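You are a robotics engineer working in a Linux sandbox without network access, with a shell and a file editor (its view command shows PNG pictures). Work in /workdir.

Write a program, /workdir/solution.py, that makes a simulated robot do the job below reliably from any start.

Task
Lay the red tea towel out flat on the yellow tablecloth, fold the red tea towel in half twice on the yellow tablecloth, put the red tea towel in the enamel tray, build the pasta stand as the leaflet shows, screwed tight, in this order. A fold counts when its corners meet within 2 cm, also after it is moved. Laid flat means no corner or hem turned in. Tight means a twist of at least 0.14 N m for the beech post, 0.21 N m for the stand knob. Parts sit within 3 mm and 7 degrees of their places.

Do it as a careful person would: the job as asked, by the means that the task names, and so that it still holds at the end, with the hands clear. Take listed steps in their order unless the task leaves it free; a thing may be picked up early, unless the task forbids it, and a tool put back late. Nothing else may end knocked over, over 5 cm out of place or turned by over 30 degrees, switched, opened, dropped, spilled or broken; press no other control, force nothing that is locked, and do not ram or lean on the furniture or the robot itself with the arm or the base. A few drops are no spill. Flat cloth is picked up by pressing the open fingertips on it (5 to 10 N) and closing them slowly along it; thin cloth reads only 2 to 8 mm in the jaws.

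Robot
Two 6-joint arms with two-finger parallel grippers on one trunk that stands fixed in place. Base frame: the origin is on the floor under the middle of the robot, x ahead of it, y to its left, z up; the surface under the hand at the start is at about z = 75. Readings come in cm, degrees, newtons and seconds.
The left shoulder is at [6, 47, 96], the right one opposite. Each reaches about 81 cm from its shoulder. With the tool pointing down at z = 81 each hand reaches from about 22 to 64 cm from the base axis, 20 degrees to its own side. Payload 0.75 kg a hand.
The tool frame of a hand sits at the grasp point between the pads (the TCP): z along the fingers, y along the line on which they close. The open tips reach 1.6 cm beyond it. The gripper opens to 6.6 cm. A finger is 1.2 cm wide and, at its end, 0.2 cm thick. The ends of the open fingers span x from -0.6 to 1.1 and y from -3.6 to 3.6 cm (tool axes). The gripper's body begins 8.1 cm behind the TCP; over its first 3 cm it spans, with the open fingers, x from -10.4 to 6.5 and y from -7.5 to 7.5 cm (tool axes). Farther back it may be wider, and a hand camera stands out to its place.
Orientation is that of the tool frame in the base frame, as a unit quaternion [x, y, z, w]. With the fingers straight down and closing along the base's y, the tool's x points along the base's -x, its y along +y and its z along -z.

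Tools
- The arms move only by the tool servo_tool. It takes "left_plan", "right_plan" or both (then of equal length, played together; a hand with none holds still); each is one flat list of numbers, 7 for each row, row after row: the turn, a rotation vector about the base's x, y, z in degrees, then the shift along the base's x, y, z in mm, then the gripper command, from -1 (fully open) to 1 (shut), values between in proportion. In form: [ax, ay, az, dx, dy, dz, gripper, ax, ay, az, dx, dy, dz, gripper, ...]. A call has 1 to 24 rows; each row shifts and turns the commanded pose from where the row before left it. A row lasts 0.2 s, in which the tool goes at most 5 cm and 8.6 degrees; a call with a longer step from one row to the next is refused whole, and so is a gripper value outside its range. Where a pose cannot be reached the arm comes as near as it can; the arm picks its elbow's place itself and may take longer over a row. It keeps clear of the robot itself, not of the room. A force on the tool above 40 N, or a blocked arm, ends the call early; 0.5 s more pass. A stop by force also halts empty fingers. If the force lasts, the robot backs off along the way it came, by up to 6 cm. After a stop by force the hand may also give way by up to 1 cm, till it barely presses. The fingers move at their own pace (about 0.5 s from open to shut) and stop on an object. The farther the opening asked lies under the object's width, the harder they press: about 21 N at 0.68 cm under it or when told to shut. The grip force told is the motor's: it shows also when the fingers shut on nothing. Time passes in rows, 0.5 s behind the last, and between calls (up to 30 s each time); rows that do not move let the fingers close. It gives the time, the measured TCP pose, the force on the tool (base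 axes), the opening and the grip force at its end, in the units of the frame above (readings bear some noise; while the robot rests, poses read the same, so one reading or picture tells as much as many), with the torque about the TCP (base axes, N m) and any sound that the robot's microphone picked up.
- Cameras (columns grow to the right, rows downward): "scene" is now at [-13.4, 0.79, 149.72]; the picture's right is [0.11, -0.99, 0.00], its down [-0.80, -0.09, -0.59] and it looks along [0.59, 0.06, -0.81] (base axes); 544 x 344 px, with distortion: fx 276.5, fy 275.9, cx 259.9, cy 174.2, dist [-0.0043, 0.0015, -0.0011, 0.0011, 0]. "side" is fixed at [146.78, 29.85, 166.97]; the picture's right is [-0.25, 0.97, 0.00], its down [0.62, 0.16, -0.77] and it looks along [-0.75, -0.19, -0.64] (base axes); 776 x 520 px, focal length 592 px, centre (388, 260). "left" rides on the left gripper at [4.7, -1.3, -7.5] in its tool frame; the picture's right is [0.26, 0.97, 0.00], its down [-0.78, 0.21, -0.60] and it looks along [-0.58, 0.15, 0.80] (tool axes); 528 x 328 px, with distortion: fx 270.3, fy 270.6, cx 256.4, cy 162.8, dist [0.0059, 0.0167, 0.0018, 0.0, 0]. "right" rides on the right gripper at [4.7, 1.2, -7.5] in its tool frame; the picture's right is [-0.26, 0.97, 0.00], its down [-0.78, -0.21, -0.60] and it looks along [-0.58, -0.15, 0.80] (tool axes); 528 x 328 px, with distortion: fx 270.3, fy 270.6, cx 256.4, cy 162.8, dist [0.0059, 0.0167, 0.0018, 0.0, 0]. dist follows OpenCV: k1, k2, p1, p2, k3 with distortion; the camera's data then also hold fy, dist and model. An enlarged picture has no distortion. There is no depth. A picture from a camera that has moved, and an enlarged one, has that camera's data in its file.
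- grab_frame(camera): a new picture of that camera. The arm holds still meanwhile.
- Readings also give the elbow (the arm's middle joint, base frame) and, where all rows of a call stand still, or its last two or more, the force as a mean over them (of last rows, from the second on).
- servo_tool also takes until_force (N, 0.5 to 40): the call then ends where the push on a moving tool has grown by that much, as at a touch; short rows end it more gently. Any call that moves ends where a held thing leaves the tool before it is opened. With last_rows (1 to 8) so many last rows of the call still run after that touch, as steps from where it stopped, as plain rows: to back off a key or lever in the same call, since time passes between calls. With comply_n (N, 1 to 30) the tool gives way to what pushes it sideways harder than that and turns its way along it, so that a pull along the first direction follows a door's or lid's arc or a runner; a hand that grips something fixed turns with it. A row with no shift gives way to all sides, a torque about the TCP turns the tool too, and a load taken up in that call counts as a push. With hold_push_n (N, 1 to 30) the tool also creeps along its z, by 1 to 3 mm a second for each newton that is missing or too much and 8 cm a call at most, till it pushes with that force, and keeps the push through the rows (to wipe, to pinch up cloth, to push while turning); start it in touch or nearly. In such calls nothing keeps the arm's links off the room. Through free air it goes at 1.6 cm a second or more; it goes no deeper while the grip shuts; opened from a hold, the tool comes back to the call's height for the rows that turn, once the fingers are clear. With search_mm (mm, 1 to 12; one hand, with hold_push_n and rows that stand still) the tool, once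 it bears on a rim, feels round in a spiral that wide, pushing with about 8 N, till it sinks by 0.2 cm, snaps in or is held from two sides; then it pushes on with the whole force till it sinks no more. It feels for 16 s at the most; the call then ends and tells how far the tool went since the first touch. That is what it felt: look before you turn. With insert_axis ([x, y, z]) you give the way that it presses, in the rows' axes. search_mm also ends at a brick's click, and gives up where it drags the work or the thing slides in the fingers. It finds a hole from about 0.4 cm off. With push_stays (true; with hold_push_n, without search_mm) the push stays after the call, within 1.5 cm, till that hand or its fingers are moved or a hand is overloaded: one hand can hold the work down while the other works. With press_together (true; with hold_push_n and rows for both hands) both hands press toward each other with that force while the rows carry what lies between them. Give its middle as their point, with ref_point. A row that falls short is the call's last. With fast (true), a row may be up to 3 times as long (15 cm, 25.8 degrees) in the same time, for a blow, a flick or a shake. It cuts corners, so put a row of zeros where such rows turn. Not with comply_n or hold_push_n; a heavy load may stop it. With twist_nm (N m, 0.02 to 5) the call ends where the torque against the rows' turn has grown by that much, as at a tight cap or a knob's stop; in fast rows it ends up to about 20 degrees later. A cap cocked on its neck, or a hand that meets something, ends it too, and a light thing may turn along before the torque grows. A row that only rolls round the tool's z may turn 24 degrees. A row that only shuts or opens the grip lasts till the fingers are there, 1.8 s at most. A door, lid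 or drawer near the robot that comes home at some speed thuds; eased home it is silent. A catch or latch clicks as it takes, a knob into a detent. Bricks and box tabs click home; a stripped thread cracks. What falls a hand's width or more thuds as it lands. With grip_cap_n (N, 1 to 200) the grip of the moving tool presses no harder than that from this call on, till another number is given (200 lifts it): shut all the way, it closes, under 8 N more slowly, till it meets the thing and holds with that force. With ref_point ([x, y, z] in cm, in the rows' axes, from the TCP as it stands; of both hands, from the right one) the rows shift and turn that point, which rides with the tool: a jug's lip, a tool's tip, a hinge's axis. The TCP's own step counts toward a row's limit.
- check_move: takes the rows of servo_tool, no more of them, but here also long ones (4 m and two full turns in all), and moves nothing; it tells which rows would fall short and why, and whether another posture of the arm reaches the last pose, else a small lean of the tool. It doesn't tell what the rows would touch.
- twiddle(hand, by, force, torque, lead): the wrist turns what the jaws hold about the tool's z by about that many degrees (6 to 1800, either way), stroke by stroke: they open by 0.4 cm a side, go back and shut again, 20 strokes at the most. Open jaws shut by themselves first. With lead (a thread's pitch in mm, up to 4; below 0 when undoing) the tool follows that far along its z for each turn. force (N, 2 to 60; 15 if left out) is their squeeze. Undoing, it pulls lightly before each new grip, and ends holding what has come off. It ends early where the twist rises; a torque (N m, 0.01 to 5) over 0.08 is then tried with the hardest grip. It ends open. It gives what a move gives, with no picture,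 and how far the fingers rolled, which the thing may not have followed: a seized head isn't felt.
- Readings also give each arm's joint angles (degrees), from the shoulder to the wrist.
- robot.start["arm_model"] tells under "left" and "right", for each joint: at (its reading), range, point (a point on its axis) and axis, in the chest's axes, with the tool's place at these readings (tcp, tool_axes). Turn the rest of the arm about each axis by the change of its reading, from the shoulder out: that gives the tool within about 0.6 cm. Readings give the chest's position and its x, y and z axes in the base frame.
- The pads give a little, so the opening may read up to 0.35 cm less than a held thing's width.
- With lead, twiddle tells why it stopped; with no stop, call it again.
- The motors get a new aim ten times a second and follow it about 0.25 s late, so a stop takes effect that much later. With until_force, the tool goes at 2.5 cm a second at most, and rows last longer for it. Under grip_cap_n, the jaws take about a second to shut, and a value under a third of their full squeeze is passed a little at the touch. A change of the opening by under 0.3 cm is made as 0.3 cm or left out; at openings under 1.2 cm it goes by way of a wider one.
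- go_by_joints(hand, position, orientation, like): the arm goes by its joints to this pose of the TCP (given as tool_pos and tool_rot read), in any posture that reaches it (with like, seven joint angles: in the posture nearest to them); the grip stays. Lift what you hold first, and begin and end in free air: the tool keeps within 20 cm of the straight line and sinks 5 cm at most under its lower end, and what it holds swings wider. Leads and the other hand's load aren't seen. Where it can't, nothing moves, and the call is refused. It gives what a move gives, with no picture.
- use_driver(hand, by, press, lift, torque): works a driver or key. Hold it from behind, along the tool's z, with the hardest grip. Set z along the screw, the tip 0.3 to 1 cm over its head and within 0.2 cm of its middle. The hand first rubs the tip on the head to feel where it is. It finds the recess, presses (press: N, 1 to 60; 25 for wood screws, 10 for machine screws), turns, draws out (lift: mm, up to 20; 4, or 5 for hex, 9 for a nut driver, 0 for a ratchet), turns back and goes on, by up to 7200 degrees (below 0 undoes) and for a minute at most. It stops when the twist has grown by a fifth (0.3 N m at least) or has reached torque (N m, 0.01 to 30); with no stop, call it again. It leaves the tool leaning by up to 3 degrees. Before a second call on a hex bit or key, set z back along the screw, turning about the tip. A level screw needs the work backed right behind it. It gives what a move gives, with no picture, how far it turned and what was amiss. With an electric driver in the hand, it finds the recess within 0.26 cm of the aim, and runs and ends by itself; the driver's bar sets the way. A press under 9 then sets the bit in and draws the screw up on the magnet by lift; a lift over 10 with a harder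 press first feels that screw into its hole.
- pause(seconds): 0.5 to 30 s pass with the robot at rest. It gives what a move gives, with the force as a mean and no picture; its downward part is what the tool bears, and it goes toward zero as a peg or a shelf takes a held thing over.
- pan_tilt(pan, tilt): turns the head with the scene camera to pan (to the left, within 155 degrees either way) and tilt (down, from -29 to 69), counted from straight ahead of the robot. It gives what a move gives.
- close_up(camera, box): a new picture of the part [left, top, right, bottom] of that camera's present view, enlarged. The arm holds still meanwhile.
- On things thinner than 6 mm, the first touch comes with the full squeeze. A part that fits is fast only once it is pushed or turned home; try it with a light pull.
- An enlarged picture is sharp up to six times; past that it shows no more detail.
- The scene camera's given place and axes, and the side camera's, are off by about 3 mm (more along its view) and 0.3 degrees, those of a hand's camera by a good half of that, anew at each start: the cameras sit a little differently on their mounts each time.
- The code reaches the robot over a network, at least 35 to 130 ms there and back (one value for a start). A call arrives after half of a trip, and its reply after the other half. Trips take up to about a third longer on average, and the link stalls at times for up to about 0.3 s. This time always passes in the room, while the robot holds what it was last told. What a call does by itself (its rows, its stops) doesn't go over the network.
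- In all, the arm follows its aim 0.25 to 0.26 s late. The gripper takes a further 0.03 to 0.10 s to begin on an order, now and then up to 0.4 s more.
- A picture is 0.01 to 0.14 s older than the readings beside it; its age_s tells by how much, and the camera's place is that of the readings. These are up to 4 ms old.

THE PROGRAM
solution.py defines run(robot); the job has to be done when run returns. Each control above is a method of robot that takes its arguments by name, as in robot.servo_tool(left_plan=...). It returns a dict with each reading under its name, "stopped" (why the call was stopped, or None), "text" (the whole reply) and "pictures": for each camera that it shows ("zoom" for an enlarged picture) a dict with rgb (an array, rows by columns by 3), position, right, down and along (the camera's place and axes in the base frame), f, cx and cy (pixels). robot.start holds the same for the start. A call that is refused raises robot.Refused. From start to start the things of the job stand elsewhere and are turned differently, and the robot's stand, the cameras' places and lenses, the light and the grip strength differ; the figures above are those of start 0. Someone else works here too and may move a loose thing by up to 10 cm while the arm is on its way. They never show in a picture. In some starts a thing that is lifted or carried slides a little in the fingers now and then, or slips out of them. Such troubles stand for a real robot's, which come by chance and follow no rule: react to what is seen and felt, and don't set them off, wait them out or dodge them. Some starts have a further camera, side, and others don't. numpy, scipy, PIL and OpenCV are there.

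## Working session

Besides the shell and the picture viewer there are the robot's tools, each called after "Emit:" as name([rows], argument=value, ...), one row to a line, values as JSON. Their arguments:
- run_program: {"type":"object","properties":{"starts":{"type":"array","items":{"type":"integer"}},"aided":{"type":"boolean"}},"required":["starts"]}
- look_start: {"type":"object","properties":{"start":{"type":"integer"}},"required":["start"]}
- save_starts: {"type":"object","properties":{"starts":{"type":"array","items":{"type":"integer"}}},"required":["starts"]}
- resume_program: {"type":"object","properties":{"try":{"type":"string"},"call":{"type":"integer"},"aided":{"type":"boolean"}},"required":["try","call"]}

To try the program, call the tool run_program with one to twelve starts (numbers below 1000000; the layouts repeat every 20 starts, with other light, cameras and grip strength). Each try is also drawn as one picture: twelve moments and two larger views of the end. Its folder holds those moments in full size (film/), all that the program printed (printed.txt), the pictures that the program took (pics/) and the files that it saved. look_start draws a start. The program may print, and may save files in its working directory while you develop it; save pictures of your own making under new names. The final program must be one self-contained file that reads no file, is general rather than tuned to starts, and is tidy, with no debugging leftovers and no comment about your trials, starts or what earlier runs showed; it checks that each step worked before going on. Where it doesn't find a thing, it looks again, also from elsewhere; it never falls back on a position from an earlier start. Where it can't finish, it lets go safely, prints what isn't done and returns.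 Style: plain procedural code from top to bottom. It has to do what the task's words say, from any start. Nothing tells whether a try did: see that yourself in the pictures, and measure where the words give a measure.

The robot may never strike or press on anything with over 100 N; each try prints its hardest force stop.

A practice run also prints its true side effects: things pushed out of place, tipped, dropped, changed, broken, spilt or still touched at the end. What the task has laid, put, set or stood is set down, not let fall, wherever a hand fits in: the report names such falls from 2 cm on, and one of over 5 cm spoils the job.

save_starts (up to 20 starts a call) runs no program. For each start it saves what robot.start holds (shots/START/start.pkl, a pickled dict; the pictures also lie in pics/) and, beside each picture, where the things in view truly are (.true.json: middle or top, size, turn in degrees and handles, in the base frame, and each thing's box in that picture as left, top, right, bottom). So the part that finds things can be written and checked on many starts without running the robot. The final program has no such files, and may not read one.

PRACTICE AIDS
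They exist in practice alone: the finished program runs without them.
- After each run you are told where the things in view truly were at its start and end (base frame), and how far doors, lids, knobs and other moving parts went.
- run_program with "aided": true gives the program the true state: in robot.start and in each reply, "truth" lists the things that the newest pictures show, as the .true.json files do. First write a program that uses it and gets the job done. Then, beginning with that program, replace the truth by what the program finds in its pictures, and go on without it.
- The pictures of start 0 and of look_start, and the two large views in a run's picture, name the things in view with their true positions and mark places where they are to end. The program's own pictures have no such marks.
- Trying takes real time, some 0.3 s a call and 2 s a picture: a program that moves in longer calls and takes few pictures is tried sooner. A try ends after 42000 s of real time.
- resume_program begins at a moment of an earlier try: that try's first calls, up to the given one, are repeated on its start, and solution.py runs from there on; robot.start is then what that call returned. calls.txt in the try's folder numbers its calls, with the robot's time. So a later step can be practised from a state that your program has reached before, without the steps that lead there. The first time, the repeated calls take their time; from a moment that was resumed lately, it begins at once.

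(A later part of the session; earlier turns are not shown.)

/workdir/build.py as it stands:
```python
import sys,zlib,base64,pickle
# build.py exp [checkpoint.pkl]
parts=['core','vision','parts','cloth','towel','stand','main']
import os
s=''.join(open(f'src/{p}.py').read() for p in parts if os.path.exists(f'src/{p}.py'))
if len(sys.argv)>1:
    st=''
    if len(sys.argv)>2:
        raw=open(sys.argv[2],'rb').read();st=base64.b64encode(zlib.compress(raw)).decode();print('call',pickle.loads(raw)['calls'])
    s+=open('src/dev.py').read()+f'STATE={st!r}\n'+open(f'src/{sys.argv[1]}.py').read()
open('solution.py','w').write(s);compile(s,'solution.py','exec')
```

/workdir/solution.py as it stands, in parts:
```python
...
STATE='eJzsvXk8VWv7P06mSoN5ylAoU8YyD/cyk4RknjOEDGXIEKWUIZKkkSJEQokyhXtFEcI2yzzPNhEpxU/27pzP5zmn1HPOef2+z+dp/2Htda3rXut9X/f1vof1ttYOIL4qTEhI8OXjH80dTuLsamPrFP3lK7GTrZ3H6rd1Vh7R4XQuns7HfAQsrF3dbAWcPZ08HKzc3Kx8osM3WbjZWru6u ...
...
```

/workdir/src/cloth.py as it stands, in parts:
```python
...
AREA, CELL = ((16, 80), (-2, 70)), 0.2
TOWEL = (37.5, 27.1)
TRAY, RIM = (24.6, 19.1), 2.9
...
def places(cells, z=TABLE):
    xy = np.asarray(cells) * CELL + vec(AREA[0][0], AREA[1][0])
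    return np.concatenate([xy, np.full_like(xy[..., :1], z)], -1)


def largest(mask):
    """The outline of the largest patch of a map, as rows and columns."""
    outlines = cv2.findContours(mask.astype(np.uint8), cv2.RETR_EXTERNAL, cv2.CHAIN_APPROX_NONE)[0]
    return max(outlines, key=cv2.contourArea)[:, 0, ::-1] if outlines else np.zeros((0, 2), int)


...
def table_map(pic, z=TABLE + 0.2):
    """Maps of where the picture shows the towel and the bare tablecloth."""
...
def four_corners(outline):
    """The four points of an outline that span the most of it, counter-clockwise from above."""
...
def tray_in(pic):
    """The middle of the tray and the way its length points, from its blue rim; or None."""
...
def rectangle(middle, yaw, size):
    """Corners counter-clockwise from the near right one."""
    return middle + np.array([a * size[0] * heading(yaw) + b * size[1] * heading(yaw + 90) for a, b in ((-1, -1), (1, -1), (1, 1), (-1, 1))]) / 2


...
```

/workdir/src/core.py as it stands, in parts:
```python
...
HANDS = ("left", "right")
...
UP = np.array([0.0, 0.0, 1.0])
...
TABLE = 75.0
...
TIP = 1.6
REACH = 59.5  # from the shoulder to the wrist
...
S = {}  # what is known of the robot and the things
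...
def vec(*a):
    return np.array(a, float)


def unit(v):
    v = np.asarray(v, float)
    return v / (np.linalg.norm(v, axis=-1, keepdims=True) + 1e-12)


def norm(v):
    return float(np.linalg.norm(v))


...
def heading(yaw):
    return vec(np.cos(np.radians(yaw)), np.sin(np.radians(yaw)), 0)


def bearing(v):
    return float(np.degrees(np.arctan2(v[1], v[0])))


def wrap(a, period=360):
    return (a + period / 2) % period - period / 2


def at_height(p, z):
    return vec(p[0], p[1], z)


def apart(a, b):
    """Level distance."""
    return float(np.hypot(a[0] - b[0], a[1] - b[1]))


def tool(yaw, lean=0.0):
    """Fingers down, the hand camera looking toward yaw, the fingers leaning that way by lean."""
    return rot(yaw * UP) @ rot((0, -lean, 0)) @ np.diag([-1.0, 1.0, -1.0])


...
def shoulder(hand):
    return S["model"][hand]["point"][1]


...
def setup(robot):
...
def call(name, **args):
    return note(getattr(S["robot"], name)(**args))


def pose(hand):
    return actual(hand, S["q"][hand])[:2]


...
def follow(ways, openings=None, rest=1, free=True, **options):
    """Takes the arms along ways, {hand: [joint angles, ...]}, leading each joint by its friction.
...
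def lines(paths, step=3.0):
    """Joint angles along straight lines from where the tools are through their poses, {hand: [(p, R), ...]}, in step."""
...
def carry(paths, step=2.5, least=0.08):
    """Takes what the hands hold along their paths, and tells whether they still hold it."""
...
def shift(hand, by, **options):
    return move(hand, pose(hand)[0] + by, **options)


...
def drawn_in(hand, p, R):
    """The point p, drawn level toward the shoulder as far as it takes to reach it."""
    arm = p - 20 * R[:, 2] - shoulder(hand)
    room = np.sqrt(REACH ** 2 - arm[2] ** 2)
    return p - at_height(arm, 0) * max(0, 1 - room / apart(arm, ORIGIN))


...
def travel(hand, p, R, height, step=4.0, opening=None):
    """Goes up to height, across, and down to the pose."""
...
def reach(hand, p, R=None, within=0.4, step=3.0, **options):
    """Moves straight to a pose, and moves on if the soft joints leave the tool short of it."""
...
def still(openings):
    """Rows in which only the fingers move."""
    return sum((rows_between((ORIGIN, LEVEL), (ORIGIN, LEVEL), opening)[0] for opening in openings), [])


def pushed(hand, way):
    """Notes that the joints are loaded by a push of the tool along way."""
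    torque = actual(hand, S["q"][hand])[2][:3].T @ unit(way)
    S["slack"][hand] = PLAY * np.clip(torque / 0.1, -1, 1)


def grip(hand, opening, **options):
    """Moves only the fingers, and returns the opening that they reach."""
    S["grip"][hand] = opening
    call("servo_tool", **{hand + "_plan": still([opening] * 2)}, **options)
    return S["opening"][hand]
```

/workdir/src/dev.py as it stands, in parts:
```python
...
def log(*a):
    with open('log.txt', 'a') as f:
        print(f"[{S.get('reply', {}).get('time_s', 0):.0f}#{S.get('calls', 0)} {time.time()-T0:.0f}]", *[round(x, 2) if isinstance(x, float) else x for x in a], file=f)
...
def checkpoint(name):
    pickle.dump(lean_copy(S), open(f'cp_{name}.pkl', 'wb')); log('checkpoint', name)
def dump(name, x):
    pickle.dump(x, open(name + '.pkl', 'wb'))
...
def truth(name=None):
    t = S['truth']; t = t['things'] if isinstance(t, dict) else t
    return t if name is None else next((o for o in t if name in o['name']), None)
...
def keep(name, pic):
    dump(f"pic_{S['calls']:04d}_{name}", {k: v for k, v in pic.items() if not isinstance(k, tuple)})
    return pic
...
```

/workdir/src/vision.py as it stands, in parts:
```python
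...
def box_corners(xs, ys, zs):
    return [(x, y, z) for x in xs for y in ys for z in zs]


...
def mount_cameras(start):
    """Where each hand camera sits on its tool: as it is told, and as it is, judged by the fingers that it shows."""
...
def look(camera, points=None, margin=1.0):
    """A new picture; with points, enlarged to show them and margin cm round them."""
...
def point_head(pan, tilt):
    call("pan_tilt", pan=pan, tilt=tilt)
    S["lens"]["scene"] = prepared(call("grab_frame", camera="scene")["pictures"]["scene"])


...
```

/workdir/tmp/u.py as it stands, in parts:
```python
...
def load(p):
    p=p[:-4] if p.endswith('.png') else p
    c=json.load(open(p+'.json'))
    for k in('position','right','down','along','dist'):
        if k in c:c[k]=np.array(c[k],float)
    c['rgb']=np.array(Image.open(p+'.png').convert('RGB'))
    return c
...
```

```bash
cd /workdir && cat src/dev.py src/x.py src/e6.py; cat tmp/v.py; ls runs; ls runs/016_start0 runs/016_start0/film
```

```text
import pickle, base64, zlib, traceback, time
np.set_printoptions(precision=2, suppress=True, linewidth=200)
T0 = time.time()
def log(*a):
    with open('log.txt', 'a') as f:
        print(f"[{S.get('reply', {}).get('time_s', 0):.0f}#{S.get('calls', 0)} {time.time()-T0:.0f}]", *[round(x, 2) if isinstance(x, float) else x for x in a], file=f)
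def lean_copy(x):
    if isinstance(x, dict):
        return {k: lean_copy(v) for k, v in x.items() if k not in ('robot', 'pictures', 'truth') and not isinstance(k, tuple) and not (k == 'rgb' and 'eye' in x)}
    if isinstance(x, list): return [lean_copy(v) for v in x]
    return x
def checkpoint(name):
    pickle.dump(lean_copy(S), open(f'cp_{name}.pkl', 'wb')); log('checkpoint', name)
def dump(name, x):
    pickle.dump(x, open(name + '.pkl', 'wb'))
def call(name, **args):
    r = note(getattr(S["robot"], name)(**args))
    S['calls'] = S.get('calls', 0) + 1
    if 'truth' in r: S['truth'] = r['truth']
    if r.get('stopped'): log('  stopped:', name, str(r['stopped'])[:150])
    return r
def truth(name=None):
    t = S['truth']; t = t['things'] if isinstance(t, dict) else t
    return t if name is None else next((o for o in t if name in o['name']), None)
def resume(robot):
    if not STATE: return False
    S.clear(); S.update(pickle.loads(zlib.decompress(base64.b64decode(STATE)))); S['robot'] = robot
    return True
def keep(name, pic):
    dump(f"pic_{S['calls']:04d}_{name}", {k: v for k, v in pic.items() if not isinstance(k, tuple)})
    return pic
def begin(robot, hands=HANDS):
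    if resume(robot): return
    setup(robot); mount_cameras(robot.start); survey()
    log({k: v[0] for k, v in S['parts'].items()})
    for hand in hands:
        r = calibrate(hand, VIEWS[hand]); log(hand, len(r) // 6, S['errors'][hand], float(np.sqrt((r ** 2).mean())))
        park(hand)
    checkpoint('cal')
OFF = vec(0.4, 0.25, 0)
def tc():
    t = truth('tea towel'); return np.array(t['own_corners'])[[1, 2, 3, 0]] + OFF
def tw(name, **a):
    m = see_towel(**a); keep(name, m['pic'])
    t = truth('tea towel'); log(name, t and (tc().round(1).ravel(), t['lies_open'], t['top_z']), 'seen', m['corners'][:, :2].ravel().round(1), m['towel'].sum() * CELL ** 2)
    return m
def fresh(robot):
    old = pickle.loads(zlib.decompress(base64.b64decode(STATE)))
    setup(robot); mount_cameras(robot.start)
    for k in ('errors', 'mount', 'parts'): S[k] = old[k]
    follow(lines({h: [(shoulder(h) + vec(27, 12 * np.sign(shoulder(h)[1]), 3), tool(20 * np.sign(shoulder(h)[1])))] for h in HANDS}, 4.5)); point_head(8, 50)
OFF = vec(0.4, 0.25, 0)
def tc():
    t = truth('tea towel'); return np.array(t['own_corners'])[[1, 2, 3, 0]] + OFF
def tw(name, **a):
    m = see_towel(**a); keep(name, m['pic'])
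    t = truth('tea towel'); log(name, t and (tc().round(1).ravel(), t['lies_open'], t['top_z']), 'seen', m['corners'][:, :2].ravel().round(1), m['towel'].sum() * CELL ** 2)
    return m
def fresh(robot):
    old = pickle.loads(zlib.decompress(base64.b64decode(STATE)))
    setup(robot); mount_cameras(robot.start)
    for k in ('errors', 'mount', 'parts'): S[k] = old[k]
    follow(lines({h: [(shoulder(h) + vec(27, 12 * np.sign(shoulder(h)[1]), 3), tool(20 * np.sign(shoulder(h)[1])))] for h in HANDS}, 4.5)); point_head(8, 50)

def run(robot):
    fresh(robot)
    m = tw('start'); tray = tray_in(m['pic'])
    move_tray(tray, (tray[0] + vec(0, 7, 0), 0))
    mid = vec(44.0, 26.7, TABLE); goal = rectangle(mid, 0, TOWEL)
    pull_corner(matched(m['corners'], goal), goal, 0)
    c = matched(tw('nr')['corners'], goal)
    free_hem(c, 3, 0)
    c = matched(tw('hem')['corners'], goal); checkpoint('hem')
    if norm(c[0] - goal[0]) > 3:
        pull_corner(c, goal, 0); c = matched(tw('nr2')['corners'], goal)
    anchor = c[0]; p = anchor + 2.5 * inward_at(c, 0)
    press({'right': (p, leaning('right', tips(p, 0), 60))}, [0] * 6, 5, push_stays=True); log('pin', pose('right')[0] - p, S['force']['right'])
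    goal = goal + anchor - goal[0]
    for k, lift in ((2, 7), (1, 0), (3, 0), (None, 0), (None, 0)):
        out = np.array([(c[j] - goal[j]) @ inward_at(goal, j) for j in range(4)]); log(out)
        k = int(np.argmax(out)) if k is None else k
        if out[k] < 1.2: continue
        pull_corner(c, goal, k, lift); c = matched(tw(f'd{k}', hidden_corner=anchor)['corners'], goal)
    rise('right', 84); aside('right'); c = matched(tw('flat')['corners'], goal)
    checkpoint('flat')
    u, v = unit(c[1] + c[2] - c[0] - c[3]), unit(c[2] + c[3] - c[0] - c[1])
    P = dict(right=c[0] + 1.8 * u + 1.3 * v, left=c[3] + 1.8 * u - 1.3 * v)
    def posed(h, p): return p, leaning(h, p, bearing(v)) if h == 'right' else tool(bearing(v))
    ok = pinch({h: posed(h, tips(P[h], 1)) for h in HANDS})
    log('pinched', S['opening'], [pose(h)[0] - P[h] for h in HANDS])
    half = norm(P['left'] - P['right']) / 2; half = max(half, TOWEL[1] / 2 - 1.6); base = (P['left'] + P['right']) / 2
    def go(centre, u, spots):
        w = np.cross(UP, u)
        return carry({h: [posed(h, tips(centre + d * u + side * half * w, z)) for d, z in spots] for h, side in (('left', 1), ('right', -1))})
    go(base, u, ((0.5, 2), (0, 10), (-2, 23), (-2, 15)))
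    tw('up'); t = tc(); log([pose(h)[0] for h in HANDS], S['opening'])
    u = heading(bearing(t[2] - t[1]) - 90)
    go((t[1] + t[2]) / 2, u, ((-14, 12.5), (-8, 8), (-4.05, 2.5)))
    tw('down'); log([pose(h)[0] for h in HANDS], S['opening'])
    let_go('left', 'right', width=5.5); aside('right'); aside()
    m = tw('fold1'); checkpoint('fold1')
    c = matched(m['corners'], rectangle(m['corners'].mean(0), 0, (19, 27)))
    u, v = unit(c[1] + c[2] - c[0] - c[3]), unit(c[2] + c[3] - c[0] - c[1])
    a, b = 0.42 * c[0] + 0.58 * c[1], 0.42 * c[3] + 0.58 * c[2]
    w = norm(b - a); mid = (a + b) / 2
    drag(a + 1.8 * v, v, [(mid + d * v, z) for d, z in ((-7, 6), (-2, 9), (4, 8), (w / 2 - 4.05, 3))])
    tw('fold2'); checkpoint('fold2')
import sys;sys.path.insert(0,'/workdir/tmp')
from u import *
# v.py COLS W [pattern] [run]: kept pictures of the last run
run=sys.argv[4] if len(sys.argv)>4 else sorted(glob.glob('/workdir/runs/*'))[-1]
pats=(sys.argv[3] if len(sys.argv)>3 else '*').split(',')
fs=sorted({f for p in pats for f in glob.glob(f'{run}/pic_{p}.pkl')})
ims=[]
for f in fs:
    p=pickle.load(open(f,'rb'));W=int(sys.argv[2])
    im=p['rgb'] if isinstance(p,dict) else p
    im=cv2.resize(im,(W,int(im.shape[0]*W/im.shape[1])),interpolation=cv2.INTER_AREA if W<im.shape[1] else cv2.INTER_LINEAR)
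    cv2.putText(im,os.path.basename(f)[4:-4],(3,14),0,.5,(0,0,255),1,cv2.LINE_AA);ims.append(im)
show(ims,int(sys.argv[1]))
002_start0
003_start0
004_start0
004_start4
005_start0
006_start3
007_start3
008_start0
009_start2
009_start3
009_start6
009_start7
009_start9
010_start2
011_start0
012_start0
013_start0
014_start0
015_start0
016_start0
runs/016_start0:
calls.txt
cp_flat.pkl
cp_hem.pkl
film
film.png
log.txt
pic_0004_start.pkl
pic_0022_nr.pkl
pic_0031_hem.pkl
pic_0047_d2.pkl
pic_0057_d1.pkl
pic_0067_d3.pkl
pic_0076_d3.pkl
pic_0087_d1.pkl
pic_0091_flat.pkl
pic_0100_up.pkl
pics
printed.txt
solution.py

runs/016_start0/film:
00_0s.png
01_10s.png
02_33s.png
03_47s.png
04_66s.png
05_76s.png
06_100s.png
07_115s.png
08_143s.png
09_161s.png
10_190s.png
11_215s.png
```

View /workdir/start0/pics/000_scene.png

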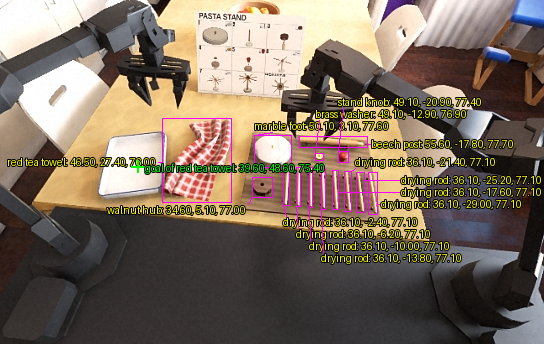

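View /workdir/start0/pics/000_side.png

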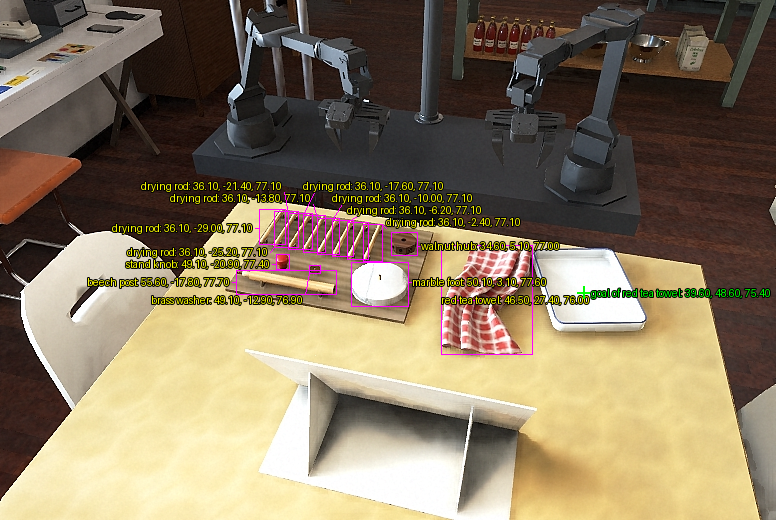

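View /workdir/runs/016_start0/film.png

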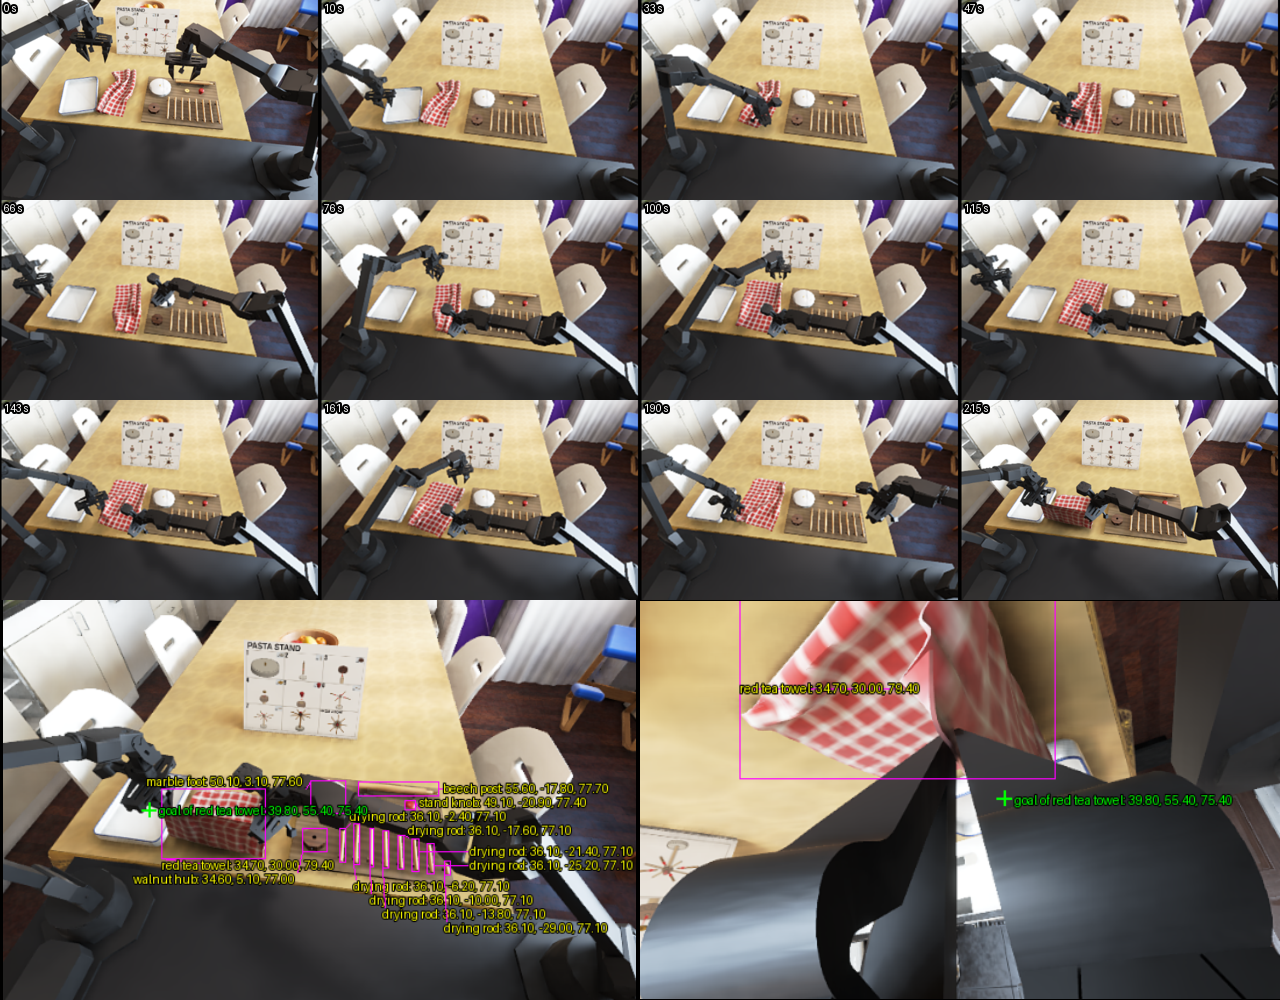

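```bash
cd /workdir && cat runs/016_start0/log.txt; python3 tmp/v.py 4 480; cat shots/0/pics/000_scene.true.json | head -80
```

```text
[5#4 9] start (array([28.8, 21.6, 75.1, 64.2, 22. , 75.1, 61.9, 36.6, 75.1, 30.1, 34.8, 75.1]), 0.51, 78.5) seen [62.  36.2 31.4 37.4 29.2 21.6 65.  20.4] 532.24
[33#17 78]   pinch [30.58 22.76 75.  ] 0.5 [0.25 0.14 1.61]
[35#18 86]   end 0.22 [ 0.18 -0.19 -0.48] [-2.6  4.5  0.9]
[42#22 99] nr (array([26.3, 13.6, 75.1, 61.9, 22. , 75.1, 62.7, 34.8, 75.1, 28.4, 33.4, 75.1]), 0.67, 78.2) seen [62.6 34.8 28.6 36.6 26.4 13.8 62.6 19.4] 696.48
[51#26 126]   pinch [30.17 30.01 75.  ] 0.22 [-0.16  0.14  1.65]
[54#27 140]   end 0.22 [ 0.14  0.08 -0.43] [-2.1  3.8  1.7]
[60#31 152] hem (array([25.9, 15.2, 75.1, 61.8, 22. , 75.1, 59.9, 35.6, 75.1, 25.7, 24.4, 75.1]), 0.56, 78.3) seen [62.8 19.4 59.6 35.6 26.8 26.6 26.8 15.2] 555.08
[60#31 152] checkpoint hem
[73#37 174] pin [0.02 0.06 2.11] [-2.51 -7.47  6.09]
[73#37 174] [ 0.    4.03  8.06 11.1 ]
[87#41 243]   pinch [58.65 34.07 75.  ] 0.54 [-0.15 -0.16  1.86]
[90#42 255]   end 0.25 [ 0.03  0.04 -0.6 ] [-8.9  0.1  1.8]
[96#47 281] d2 (array([25.7, 15.2, 75.1, 62.4, 21.8, 75.1, 63.2, 41. , 75.1, 28.2, 33.6, 75.1]), 0.86, 77.4) seen [26.8 15.2 63.6 18.8 61.4 42.  28.6 38. ] 755.52
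[96#47 281] [0.   3.04 2.26 4.31]
[108#51 320]   pinch [62.21 19.94 75.  ] 0.29 [0.28 0.08 2.04]
[109#52 328]   end 0.25 [-0.31  0.04 -0.86] [11.9 -6.8 -1. ]
[116#57 353] d1 (array([25.7, 15.4, 75.1, 62.1, 17.8, 75.1, 65.7, 36. , 75.1, 29.3, 34.4, 75.2]), 0.84, 77.3) seen [26.8 15.2 63.2 14.6 65.4 36.  30.  37.8] 725.16
[116#57 353] [0.   0.35 3.68 5.44]
[133#62 432]   pinch [31.15 36.41 75.  ] 0.65 [ 0.44 -0.33  1.69]
[135#63 442]   stopped: servo_tool stopped in row 4 (left hand): the held thing left the tool; the commanded pose is now the measured one
[135#63 442]   end 0.0 [ 0.99 -0.94  0.26] [-1.7  0.  -0.4]
[140#67 460] d3 (array([25.7, 15.4, 75.1, 61.9, 17.8, 75.1, 64.8, 36.8, 75.1, 29.1, 34. , 75.1]), 0.84, 77.3) seen [26.8 15.2 62.8 15.  64.6 36.8 30.2 37.4] 722.32
[140#67 460] [0.   0.92 3.68 5.87]
[150#71 505]   pinch [31.36 36.02 75.  ] 0.4 [ 0.04 -0.06  1.69]
[152#72 516]   end 0.36 [-0.02 -0.02  0.43] [ 4.9 -2.1 -3.3]
[157#76 530] d3 (array([22.4, 22.8, 74.9, 58.5, 19. , 75.1, 62.6, 38.2, 75.1, 27.5, 38.4, 75.1]), 0.83, 77.7) seen [26.8 15.2 58.4 16.4 62.4 38.4 28.2 42.2] 766.12
[157#76 530] [0.   5.02 4.1  1.06]
[169#81 569]   pinch [57.22 17.76 75.  ] 0.4 [ 0.67 -0.53  1.99]
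[171#82 579]   end 0.4 [-0.15  0.18 -1.31] [11.5 -7.2 -1.5]
[178#87 612] d1 (array([26.9, 18. , 75.1, 64.1, 18. , 75.1, 65.6, 37.8, 75.1, 30.3, 36.6, 75.1]), 0.84, 77.7) seen [26.8 15.2 64.  17.8 63.8 38.8 31.  39.6] 753.36
[184#91 624] flat (array([27. , 17.6, 75.1, 64.1, 18. , 75.1, 65.6, 37.8, 75.1, 30.3, 36.6, 75.1]), 0.84, 77.7) seen [63.8 38.8 30.8 39.6 27.6 17.6 64.  17.8] 840.16
[184#91 624] checkpoint flat
[211#98 737] pinched {'left': 0.68, 'right': 0.18} [array([ 0.04, -0.02,  1.64]), array([0.25, 0.93, 2.08])]
[215#100 757] up (array([27.3, 14.4, 88.9, 49.3, 23. , 75.1, 49.4, 43.8, 75.1, 29.3, 40.4, 92.1]), 0.54, 93.3) seen [49.  23.2 49.4 43.8 34.4 48.8 28.6 19. ] 446.28
[215#100 757] [array([29.19, 39.81, 91.66]), array([28.37, 16.83, 90.97])] {'left': 0.18, 'right': 0.18}
{"time_s": 0.0, "things": [{"name": "red tea towel", "centre": [46.5, 27.4, 76.0], "corners": [[64.1, 20.2, 75.1], [61.5, 36.3, 75.1], [29.7, 35.8, 77.9], [28.4, 21.3, 75.1]], "top_z": 78.5, "own_corners": [[29.7, 34.5, 75.1], [28.4, 21.3, 75.1], [63.8, 21.8, 75.1], [61.5, 36.3, 75.1]], "lies_open": 0.51, "box": [162, 118, 231, 202]}, {"name": "yellow tablecloth", "top": [58.6, 16.1, 75.0], "size": [119.0, 72.0], "yaw": -90.0}, {"name": "towel tray", "top": [39.6, 48.6, 75.4], "size": [18.9, 24.4], "yaw": -75.0}, {"name": "marble foot", "centre": [50.1, 3.1, 77.6], "size": [13.0, 13.0, 3.4], "yaw": -90.0, "tilt": 0, "foot_top_z": [75.9, 79.3], "box": [254, 135, 291, 167]}, {"name": "walnut hub", "centre": [34.6, 5.1, 77.0], "size": [5.9, 5.9, 2.2], "yaw": -90.0, "tilt": 0, "foot_top_z": [75.9, 78.1], "box": [252, 177, 272, 197]}, {"name": "brass washer", "centre": [49.1, -12.9, 76.9], "size": [2.6, 2.6, 0.4], "yaw": -90.0, "tilt": 0, "foot_top_z": [76.7, 77.1], "box": [315, 153, 323, 160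]}, {"name": "drying rod", "centre": [36.1, -2.4, 77.1], "size": [1.0, 1.0, 14.5], "yaw": -90.0, "tilt": 90, "foot_top_z": [76.5, 77.6], "box": [283, 166, 289, 205]}, {"name": "drying rod", "centre": [36.1, -6.2, 77.1], "size": [1.0, 1.0, 14.5], "yaw": -90.0, "tilt": 90, "foot_top_z": [76.5, 77.6], "box": [296, 167, 300, 206]}, {"name": "drying rod", "centre": [36.1, -10.0, 77.1], "size": [1.0, 1.0, 14.5], "yaw": -90.0, "tilt": 90, "foot_top_z": [76.5, 77.6], "box": [309, 167, 312, 207]}, {"name": "drying rod", "centre": [36.1, -13.8, 77.1], "size": [1.0, 1.0, 14.5], "yaw": -90.0, "tilt": 90, "foot_top_z": [76.5, 77.6], "box": [321, 169, 325, 209]}, {"name": "drying rod", "centre": [36.1, -17.6, 77.1], "size": [1.0, 1.0, 14.5], "yaw": -90.0, "tilt": 90, "foot_top_z": [76.5, 77.6], "box": [332, 170, 338, 209]}, {"name": "drying rod", "centre": [36.1, -21.4, 77.1], "size": [1.0, 1.0, 14.5], "yaw": -90.0, "tilt": 90, "foot_top_z": [76.5, 77.6], "box": [344, 171, 351, 211]}, {"name": "drying rod", "centre": [36.1, -25.2, 77.1], "size": [1.0, 1.0, 14.5], "yaw": -90.0, "tilt": 90, "foot_top_z": [76.5, 77.6], "box": [356, 172, 364, 212]}, {"name": "drying rod", "centre": [36.1, -29.0, 77.1], "size": [1.0, 1.0, 14.5], "yaw": -90.0, "tilt": 90, "foot_top_z": [76.5, 77.6], "box": [368, 172, 377, 214]}, {"name": "beech post", "centre": [55.6, -17.8, 77.7], "size": [2.2, 2.2, 23.7], "yaw": 0.0, "tilt": 90, "foot_top_z": [76.6, 78.8], "box": [299, 136, 367, 147]}, {"name": "stand knob", "centre": [49.1, -20.9, 77.4], "size": [3.0, 3.0, 3.1], "yaw": -90.0, "tilt": 0, "foot_top_z": [75.9, 79.0], "box": [338, 151, 348, 162]}]}
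```

View /workdir/tmp/m.png

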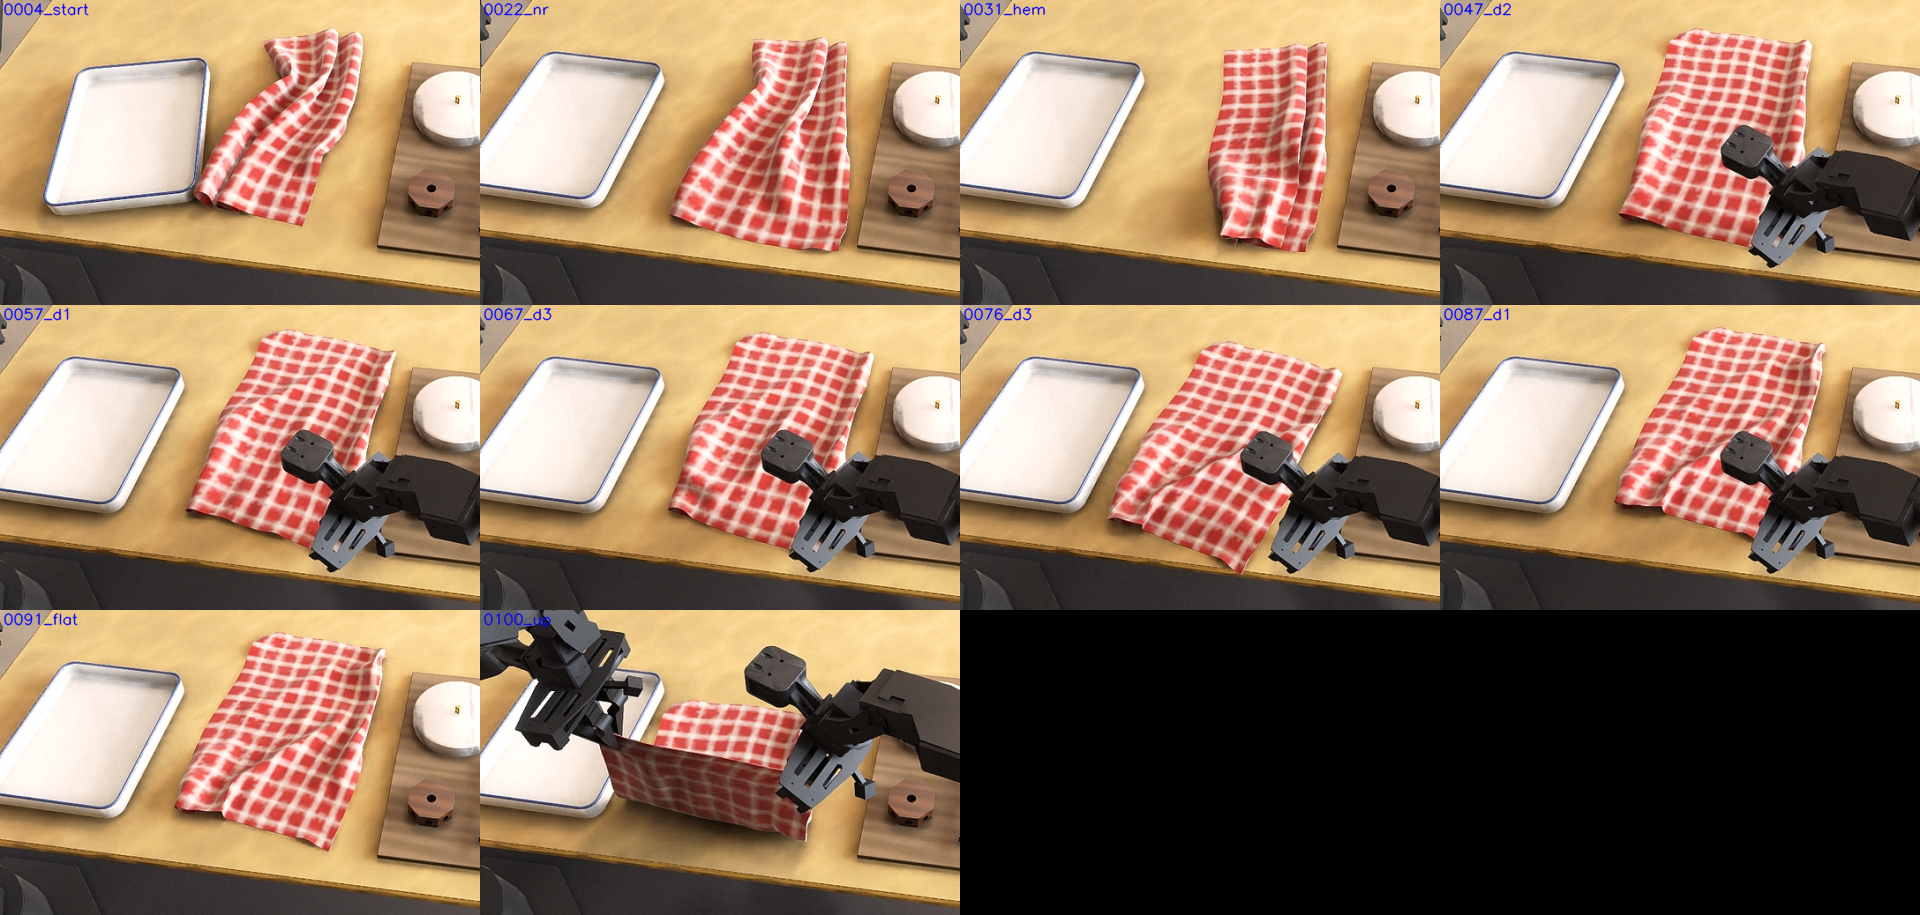

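```bash
cd /workdir
python3 - <<'E'
import json,glob
for s in range(10):
    t=json.load(open(f'shots/{s}/pics/000_scene.true.json'))['things']
    d={o['name']:o for o in t}
    print(s,d['towel tray']['top'],d['towel tray']['yaw'],d['red tea towel']['own_corners'],d['walnut hub']['centre'],d['yellow tablecloth']['top'],d['yellow tablecloth']['size'], glob.glob(f'shots/{s}/pics/*side.png')!=[])
E
cat > src/towel.py <<'E'


# ---------------------------------------------------------------- handling the towel

FINGERTIP = vec(0.35, 0, TIP)


def fingertips(hand, point, height, yaw):
    """The tool pose with the fingertips at that height over point; the fingers lean only as far as the reach asks."""
    point = at_height(point, TABLE + height)
    out = bearing(point - shoulder(hand))
    for lean in range(0, 84, 2):
        turn = wrap(yaw - out)
        R = tool(out + turn * np.clip(2 - lean / 30, 0, 1) * (1 if abs(turn) < 45 else max(1 - lean / 25, 45 / abs(turn))), lean)
        if norm(point - R @ (FINGERTIP + 20 * UP) - shoulder(hand)) < REACH - 1:
            break
    return point - R @ FINGERTIP, R


def tips(hand):
    p, R = pose(hand)
    return p + R @ FINGERTIP


def pinch(spots, width=4.5):
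    """Pinches up the cloth, {hand: (point, yaw)}, and tells whether each hand has some."""
    for hand, (point, yaw) in spots.items():
        travel(hand, *fingertips(hand, point, 4.5, yaw), TABLE + 8, 4.5, width)
        reach(hand, *fingertips(hand, point, 0.8, yaw), 0.6, 2.0)
    openings = [width] * 5 + list(np.linspace(width, 0, 9)[1:]) + [0, 0]
    call("servo_tool", **{hand + "_plan": still(openings) for hand in spots}, hold_push_n=7, insert_axis=[0, 0, -1])
    for hand in spots:
        S["grip"][hand] = 0
        pushed(hand, -UP)
    return min(S["opening"][hand] for hand in spots) > 0.08


def let_go(*hands, width=4.5, lift=6):
    S["grip"].update({hand: width for hand in hands})
    call("servo_tool", **{hand + "_plan": still([width] * 2) for hand in hands})
    follow(lines({hand: [(drawn_in(hand, pose(hand)[0] + lift * UP, pose(hand)[1]), pose(hand)[1])] for hand in hands}), rest=0)


def aside(hand="left"):
    """Takes a hand just out of the scene camera's view of the towel."""
    side = np.sign(shoulder(hand)[1])
    travel(hand, shoulder(hand) + (vec(25, 13, -3) if side > 0 else vec(20, 35, -3)), tool(25 if side > 0 else 70), TABLE + 8, step=4.7)


def see_towel(z=TABLE + 0.2):
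    pic = look("scene", box_corners((21, 68), (5, 56), (TABLE,)))
    m = table_map(pic, z)
    m["outline"], m["pic"] = largest(m["towel"]), pic
    m["corners"] = places(four_corners(m["outline"]))
    return m


def matched(corners, goal):
    """The corners in the order in which they lie nearest to those of goal."""
    return min((np.roll(corners, k, 0) for k in range(4)), key=lambda c: ((c - goal) ** 2).sum())


def inward_at(corners, k):
    return unit(unit(corners[k - 1] - corners[k]) + unit(corners[k - 3] - corners[k]))


def move_tray(tray, goal):
    """Slides the tray by its outer wall."""
    (p0, R0), (p1, R1) = ((at_height(c + heading(yaw + 90) * TRAY[1] / 2, TABLE + RIM + 0.2), tool(yaw)) for c, yaw in (tray, goal))
    travel("left", p0 + 4 * UP, R0, TABLE + 10, opening=4)
    reach("left", p0, R0, step=1.5)
    grip("left", 0)
    reach("left", p1 + 0.2 * UP, R1, step=1.2)
    let_go("left")


def drag(p, across, path, turn=0.0):
    """The left hand pinches the cloth at p, closing along across, and takes its fingertips along path: (point, height), ..."""
    out = bearing(p - shoulder("left"))
    yaw = out + wrap(bearing(across) + 90 - out, 180)
    held = pinch({"left": (p, yaw)})
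    if held:
        held = carry({"left": [fingertips("left", *spot, yaw + turn * k / len(path)) for k, spot in enumerate([(p, 1.5), *path])]})
    let_go("left")
    return held


def pull_corner(corners, goal, k):
    """Draws a corner of the towel out to its place."""
    now, then = inward_at(corners, k), inward_at(goal, k)
    return drag(corners[k] + 1.8 * now, now, [(goal[k] + 3.6 * then, 2.3)], wrap(bearing(then) - bearing(now)))


def both(origin, yaw, span, path, step=2.5):
    """Both hands carry an edge of the towel, span apart; the right one goes through path: (ahead of origin, height), ..."""
    u, v = heading(yaw), heading(yaw + 90)
    return carry({hand: [fingertips(hand, origin + d * u + side * span * v, z, yaw + 90) for d, z in path] for hand, side in (("right", 0), ("left", 1))}, step)
E
cat > src/x.py <<'E'
OFF = vec(0.4, 0.25, 0)
def tc():
    t = truth('tea towel'); c = np.array(t['own_corners'])[[1, 2, 3, 0]] + OFF
    return c
def tw(name, side=False, **a):
    m = see_towel(**a); keep(name, m['pic'])
    t = truth('tea towel'); log(name, t and (tc().round(1).ravel(), t['lies_open'], t['top_z']), 'seen', m['corners'][:, :2].ravel().round(1), m['towel'].sum() * CELL ** 2)
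    if side: sv(name)
    return m
def sv(name):
    if 'side' in S['robot'].start.get('pictures', {'side': 1}) or 1:
        try: dump(f"pic_{S['calls']+1:04d}_{name}_s", call('close_up', camera='side', box=[330, 130, 690, 371])['pictures']['zoom']['rgb'])
        except Exception as e: log(e)
def hs(name=''):
    log('   ', name, *[f"{h} {tips(h).round(1)} o{S['opening'][h]} F{S['force'][h].round(1)}" for h in HANDS])
def fresh(robot):
    old = pickle.loads(zlib.decompress(base64.b64decode(STATE)))
    setup(robot); mount_cameras(robot.start)
    for k in ('errors', 'mount', 'parts'): S[k] = old[k]
    follow(lines({'left': [(shoulder('left') + vec(27, 12, 3), tool(20))], 'right': [(shoulder('right') + vec(22, 33, 3), tool(50))]}, 4.5)); point_head(8, 50)
E
cat > src/e7.py <<'E'

def run(robot):
    fresh(robot)
    m = tw('start'); tray = tray_in(m['pic'])
    move_tray(tray, (tray[0] + vec(0, 5, 0), 0))
    goal = rectangle(vec(43.5, 26.3, TABLE), 0, TOWEL)
    pull_corner(matched(m['corners'], goal), goal, 0); aside()
    c = matched(tw('nr')['corners'], goal); checkpoint('nr')
    v = unit(c[3] - c[0]); u = np.cross(v, UP); yaw = bearing(u)
    ok = pinch(dict(right=(c[0] + 1.8 * u + 1.0 * v, yaw + 90), left=(c[3] + 1.8 * u - 5.5 * v, yaw + 90))); hs('pinched')
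    o, span = tips('right'), apart(tips('left'), tips('right'))
    both(o, yaw, span, ((0.5, 2), (2, 10))); hs('low'); sv('low')
    for k in range(3):
        shift('left', vec(0, 0.7, 0)); hs('spread')
    shift('left', vec(0, -1.2, 0)); hs()
    span = apart(tips('left'), tips('right'))
    o = vec(0, goal[0][1] + 1.6, 0)
    both(o, 0, span, ((36, 22), (44, 32), (46, 37))); hs('hang'); tw('hang', 1)
    both(o, 0, span, ((46, 33), (42, 30))); hs('touch'); tw('touch', 1)
    both(o, 0, span, ((46, 26), (46, 22))); hs('push'); tw('push', 1)
    both(o, 0, span, ((40, 15),)); hs('half'); tw('half', 1)
    both(o, 0, span, ((33, 8), (27.5, 2.5))); hs('down'); tw('down', 1)
    let_go('left', 'right'); aside('right'); aside()
    tw('flat', 1); checkpoint('flat')
E
cat > mk.sh <<'E'
#!/bin/sh
# mk.sh EXP [cp]: x.py + exp
cat src/x.py src/$1.py > src/_e.py && python3 build.py _e ${2:-runs/011_start0/cp_cal.pkl}
E
chmod +x mk.sh; ./mk.sh e7; sed -n 1,40p tmp/u.py
```

```text
0 [39.6, 48.6, 75.4] -75.0 [[29.7, 34.5, 75.1], [28.4, 21.3, 75.1], [63.8, 21.8, 75.1], [61.5, 36.3, 75.1]] [34.6, 5.1, 77.0] [58.6, 16.1, 75.0] [119.0, 72.0] True
1 [38.9, 52.2, 75.4] -88.0 [[26.8, 29.2, 75.1], [27.8, 15.8, 75.1], [62.3, 22.8, 75.1], [57.6, 36.5, 75.1]] [34.6, 5.1, 77.0] [58.6, 16.1, 75.0] [119.0, 72.0] True
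2 [41.1, 51.1, 75.4] -90.0 [[22.1, 29.7, 75.1], [22.0, 16.5, 75.1], [56.8, 18.7, 75.1], [54.0, 33.0, 75.1]] [34.6, 5.1, 77.0] [58.6, 16.1, 75.0] [119.0, 72.0] True
3 [41.3, 52.3, 75.4] -93.0 [[29.9, 33.9, 75.1], [28.1, 20.8, 75.1], [63.4, 20.1, 75.1], [61.7, 34.9, 75.1]] [34.6, 5.1, 77.0] [58.6, 16.1, 75.0] [119.0, 72.0] True
4 [40.9, 46.1, 75.4] -87.0 [[25.4, 31.3, 75.1], [23.8, 18.0, 75.1], [59.0, 18.5, 75.1], [56.8, 32.9, 75.1]] [34.6, 5.1, 77.0] [58.6, 16.1, 75.0] [119.0, 72.0] True
5 [40.6, 48.4, 75.4] -86.0 [[30.8, 33.2, 75.1], [29.1, 20.2, 75.1], [63.6, 18.9, 75.1], [62.8, 33.0, 75.1]] [34.6, 5.1, 77.0] [58.6, 16.1, 75.0] [119.0, 72.0] True
6 [41.5, 43.1, 75.4] -89.0 [[29.3, 26.4, 75.1], [29.5, 13.0, 75.1], [64.4, 17.7, 75.1], [60.4, 31.8, 75.1]] [34.6, 0.1, 77.0] [58.6, 11.1, 75.0] [119.0, 72.0] True
7 [40.8, 50.9, 75.4] -93.0 [[24.3, 31.3, 75.1], [24.4, 18.0, 75.1], [59.0, 20.9, 75.1], [56.0, 35.0, 75.1]] [34.6, 5.1, 77.0] [58.6, 16.1, 75.0] [119.0, 72.0] True
8 [39.6, 52.8, 75.4] -81.0 [[24.1, 30.5, 75.1], [24.5, 17.0, 75.1], [59.3, 22.1, 75.1], [55.5, 35.9, 75.1]] [34.6, 5.1, 77.0] [58.6, 16.1, 75.0] [119.0, 72.0] True
9 [38.7, 49.9, 75.4] -98.0 [[22.6, 31.7, 75.1], [23.0, 18.9, 75.1], [57.8, 23.0, 75.1], [54.2, 37.1, 75.1]] [34.6, 5.1, 77.0] [58.6, 16.1, 75.0] [119.0, 72.0] True
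call 52
import json,pickle,numpy as np,cv2,glob,os
from PIL import Image
def load(p):
    p=p[:-4] if p.endswith('.png') else p
    c=json.load(open(p+'.json'))
    for k in('position','right','down','along','dist'):
        if k in c:c[k]=np.array(c[k],float)
    c['rgb']=np.array(Image.open(p+'.png').convert('RGB'))
    return c
def proj(c,P):
    P=np.asarray(P,float);d=P-c['position']
    z=d@c['along'];x=d@c['right']/z;y=d@c['down']/z
    if 'dist' in c:
        k1,k2,p1,p2,k3=c['dist'];r2=x*x+y*y;s=1+k1*r2+k2*r2**2+k3*r2**3
        x,y=x*s+2*p1*x*y+p2*(r2+2*x*x),y*s+p1*(r2+2*y*y)+2*p2*x*y
    return np.stack([c['cx']+c['f']*x,c['cy']+c.get('fy',c['f'])*y],-1)
def top(c,x0,x1,y0,y1,z,s):
    X,Y=np.meshgrid(np.arange(x1,x0,-1/s),np.arange(y1,y0,-1/s),indexing='ij')
    uv=proj(c,np.stack([X,Y,np.full_like(X,z)],-1)).astype(np.float32)
    return cv2.remap(c['rgb'],uv[...,0]-.5,uv[...,1]-.5,cv2.INTER_LINEAR)
def grid(im,x0,x1,y0,y1,s,step=10):
    im=im.copy()
    for x in range(int(np.ceil(x0/step))*step,int(x1),step):
        r=int((x1-x)*s);cv2.line(im,(0,r),(im.shape[1],r),(0,120,255),1);cv2.putText(im,str(x),(2,r-2),0,.4,(0,0,255),1)
    for y in range(int(np.ceil(y0/step))*step,int(y1),step):
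        r=int((y1-y)*s);cv2.line(im,(r,0),(r,im.shape[0]),(0,120,255),1);cv2.putText(im,str(y),(r+2,12),0,.4,(0,0,255),1)
    return im
def show(ims,cols=2,out='/workdir/tmp/m.png',W=None):
    if W: ims=[cv2.resize(i,(W,int(i.shape[0]*W/i.shape[1])),interpolation=cv2.INTER_AREA if W<i.shape[1] else cv2.INTER_LINEAR) for i in ims]
    H=max(i.shape[0] for i in ims);W=max(i.shape[1] for i in ims)
    rows=(len(ims)+cols-1)//cols
    M=np.zeros((H*rows,W*cols,3),np.uint8)
    for k,i in enumerate(ims):
        if i.ndim==2:i=np.dstack([i]*3)
        M[(k//cols)*H:(k//cols)*H+i.shape[0],(k%cols)*W:(k%cols)*W+i.shape[1]]=i
    Image.fromarray(M).save(out)
def lib(*files):
    ns={}
    for f in files: exec(compile(open(f'/workdir/src/{f}.py').read(),f,'exec'),ns)
    return ns
```

Emit:
run_program(starts=[0], aided=true)

```text
start 0: the program ran to its end; ended at 89 s after 57 calls; force stops 0; side effects: none; picture: runs/017_start0/film.png
truly, at the start (base frame, cm): red tea towel middle [46.5, 27.4, 76.0], its own corners [[29.7, 34.5, 75.1], [28.4, 21.3, 75.1], [63.8, 21.8, 75.1], [61.5, 36.3, 75.1]], 51% lying open; yellow tablecloth top [58.6, 16.1, 75.0], turned -90.0 degrees; towel tray top [39.6, 48.6, 75.4], turned -75.0 degrees; marble foot middle [50.1, 3.1, 77.6], turned -90.0 degrees; walnut hub middle [34.6, 5.1, 77.0], turned -90.0 degrees; brass washer middle [49.1, -12.9, 76.9], turned -90.0 degrees; drying rod middle [36.1, -2.4, 77.1], turned -90.0 degrees; drying rod middle [36.1, -6.2, 77.1], turned -90.0 degrees; drying rod middle [36.1, -10.0, 77.1], turned -90.0 degrees; drying rod middle [36.1, -13.8, 77.1], turned -90.0 degrees; drying rod middle [36.1, -17.6, 77.1], turned -90.0 degrees; drying rod middle [36.1, -21.4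, 77.1], turned -90.0 degrees; drying rod middle [36.1, -25.2, 77.1], turned -90.0 degrees; drying rod middle [36.1, -29.0, 77.1], turned -90.0 degrees; beech post middle [55.6, -17.8, 77.7], turned 0.0 degrees; stand knob middle [49.1, -20.9, 77.4], turned -90.0 degrees
truly, at the end (base frame, cm): red tea towel middle [37.2, 24.0, 75.9], its own corners [[25.7, 36.3, 75.1], [22.8, 11.9, 75.1], [44.0, 12.0, 75.1], [49.1, 32.0, 75.4]], 47% lying open; yellow tablecloth top [58.6, 16.1, 75.0], turned -90.0 degrees; towel tray top [39.7, 53.4, 75.4], turned -90.0 degrees; marble foot middle [50.1, 3.1, 77.6], turned -90.0 degrees; walnut hub middle [34.6, 5.1, 77.0], turned -90.0 degrees; brass washer middle [49.1, -12.9, 76.9], turned -90.0 degrees; drying rod middle [36.1, -2.4, 77.1], turned -90.0 degrees; drying rod middle [36.1, -6.2, 77.1], turned -90.0 degrees; drying rod middle [36.1, -10.0, 77.1], turned -90.0 degrees; drying rod middle [36.1, -13.8, 77.1], turned -90.0 degrees; drying rod middle [36.1, -17.6, 77.1], turned -90.0 degrees; drying rod middle [36.1, -21.4, 77.1], turned -90.0 degrees; drying rod middle [36.1, -25.2, 77.1], turned -90.0 degrees; drying rod middle [36.1, -29.0, 77.1], turned -90.0 degrees; beech post middle [55.6, -17.8, 77.7], turned 0.0 degrees; stand knob middle [49.1, -20.9, 77.4], turned -90.0 degrees
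```

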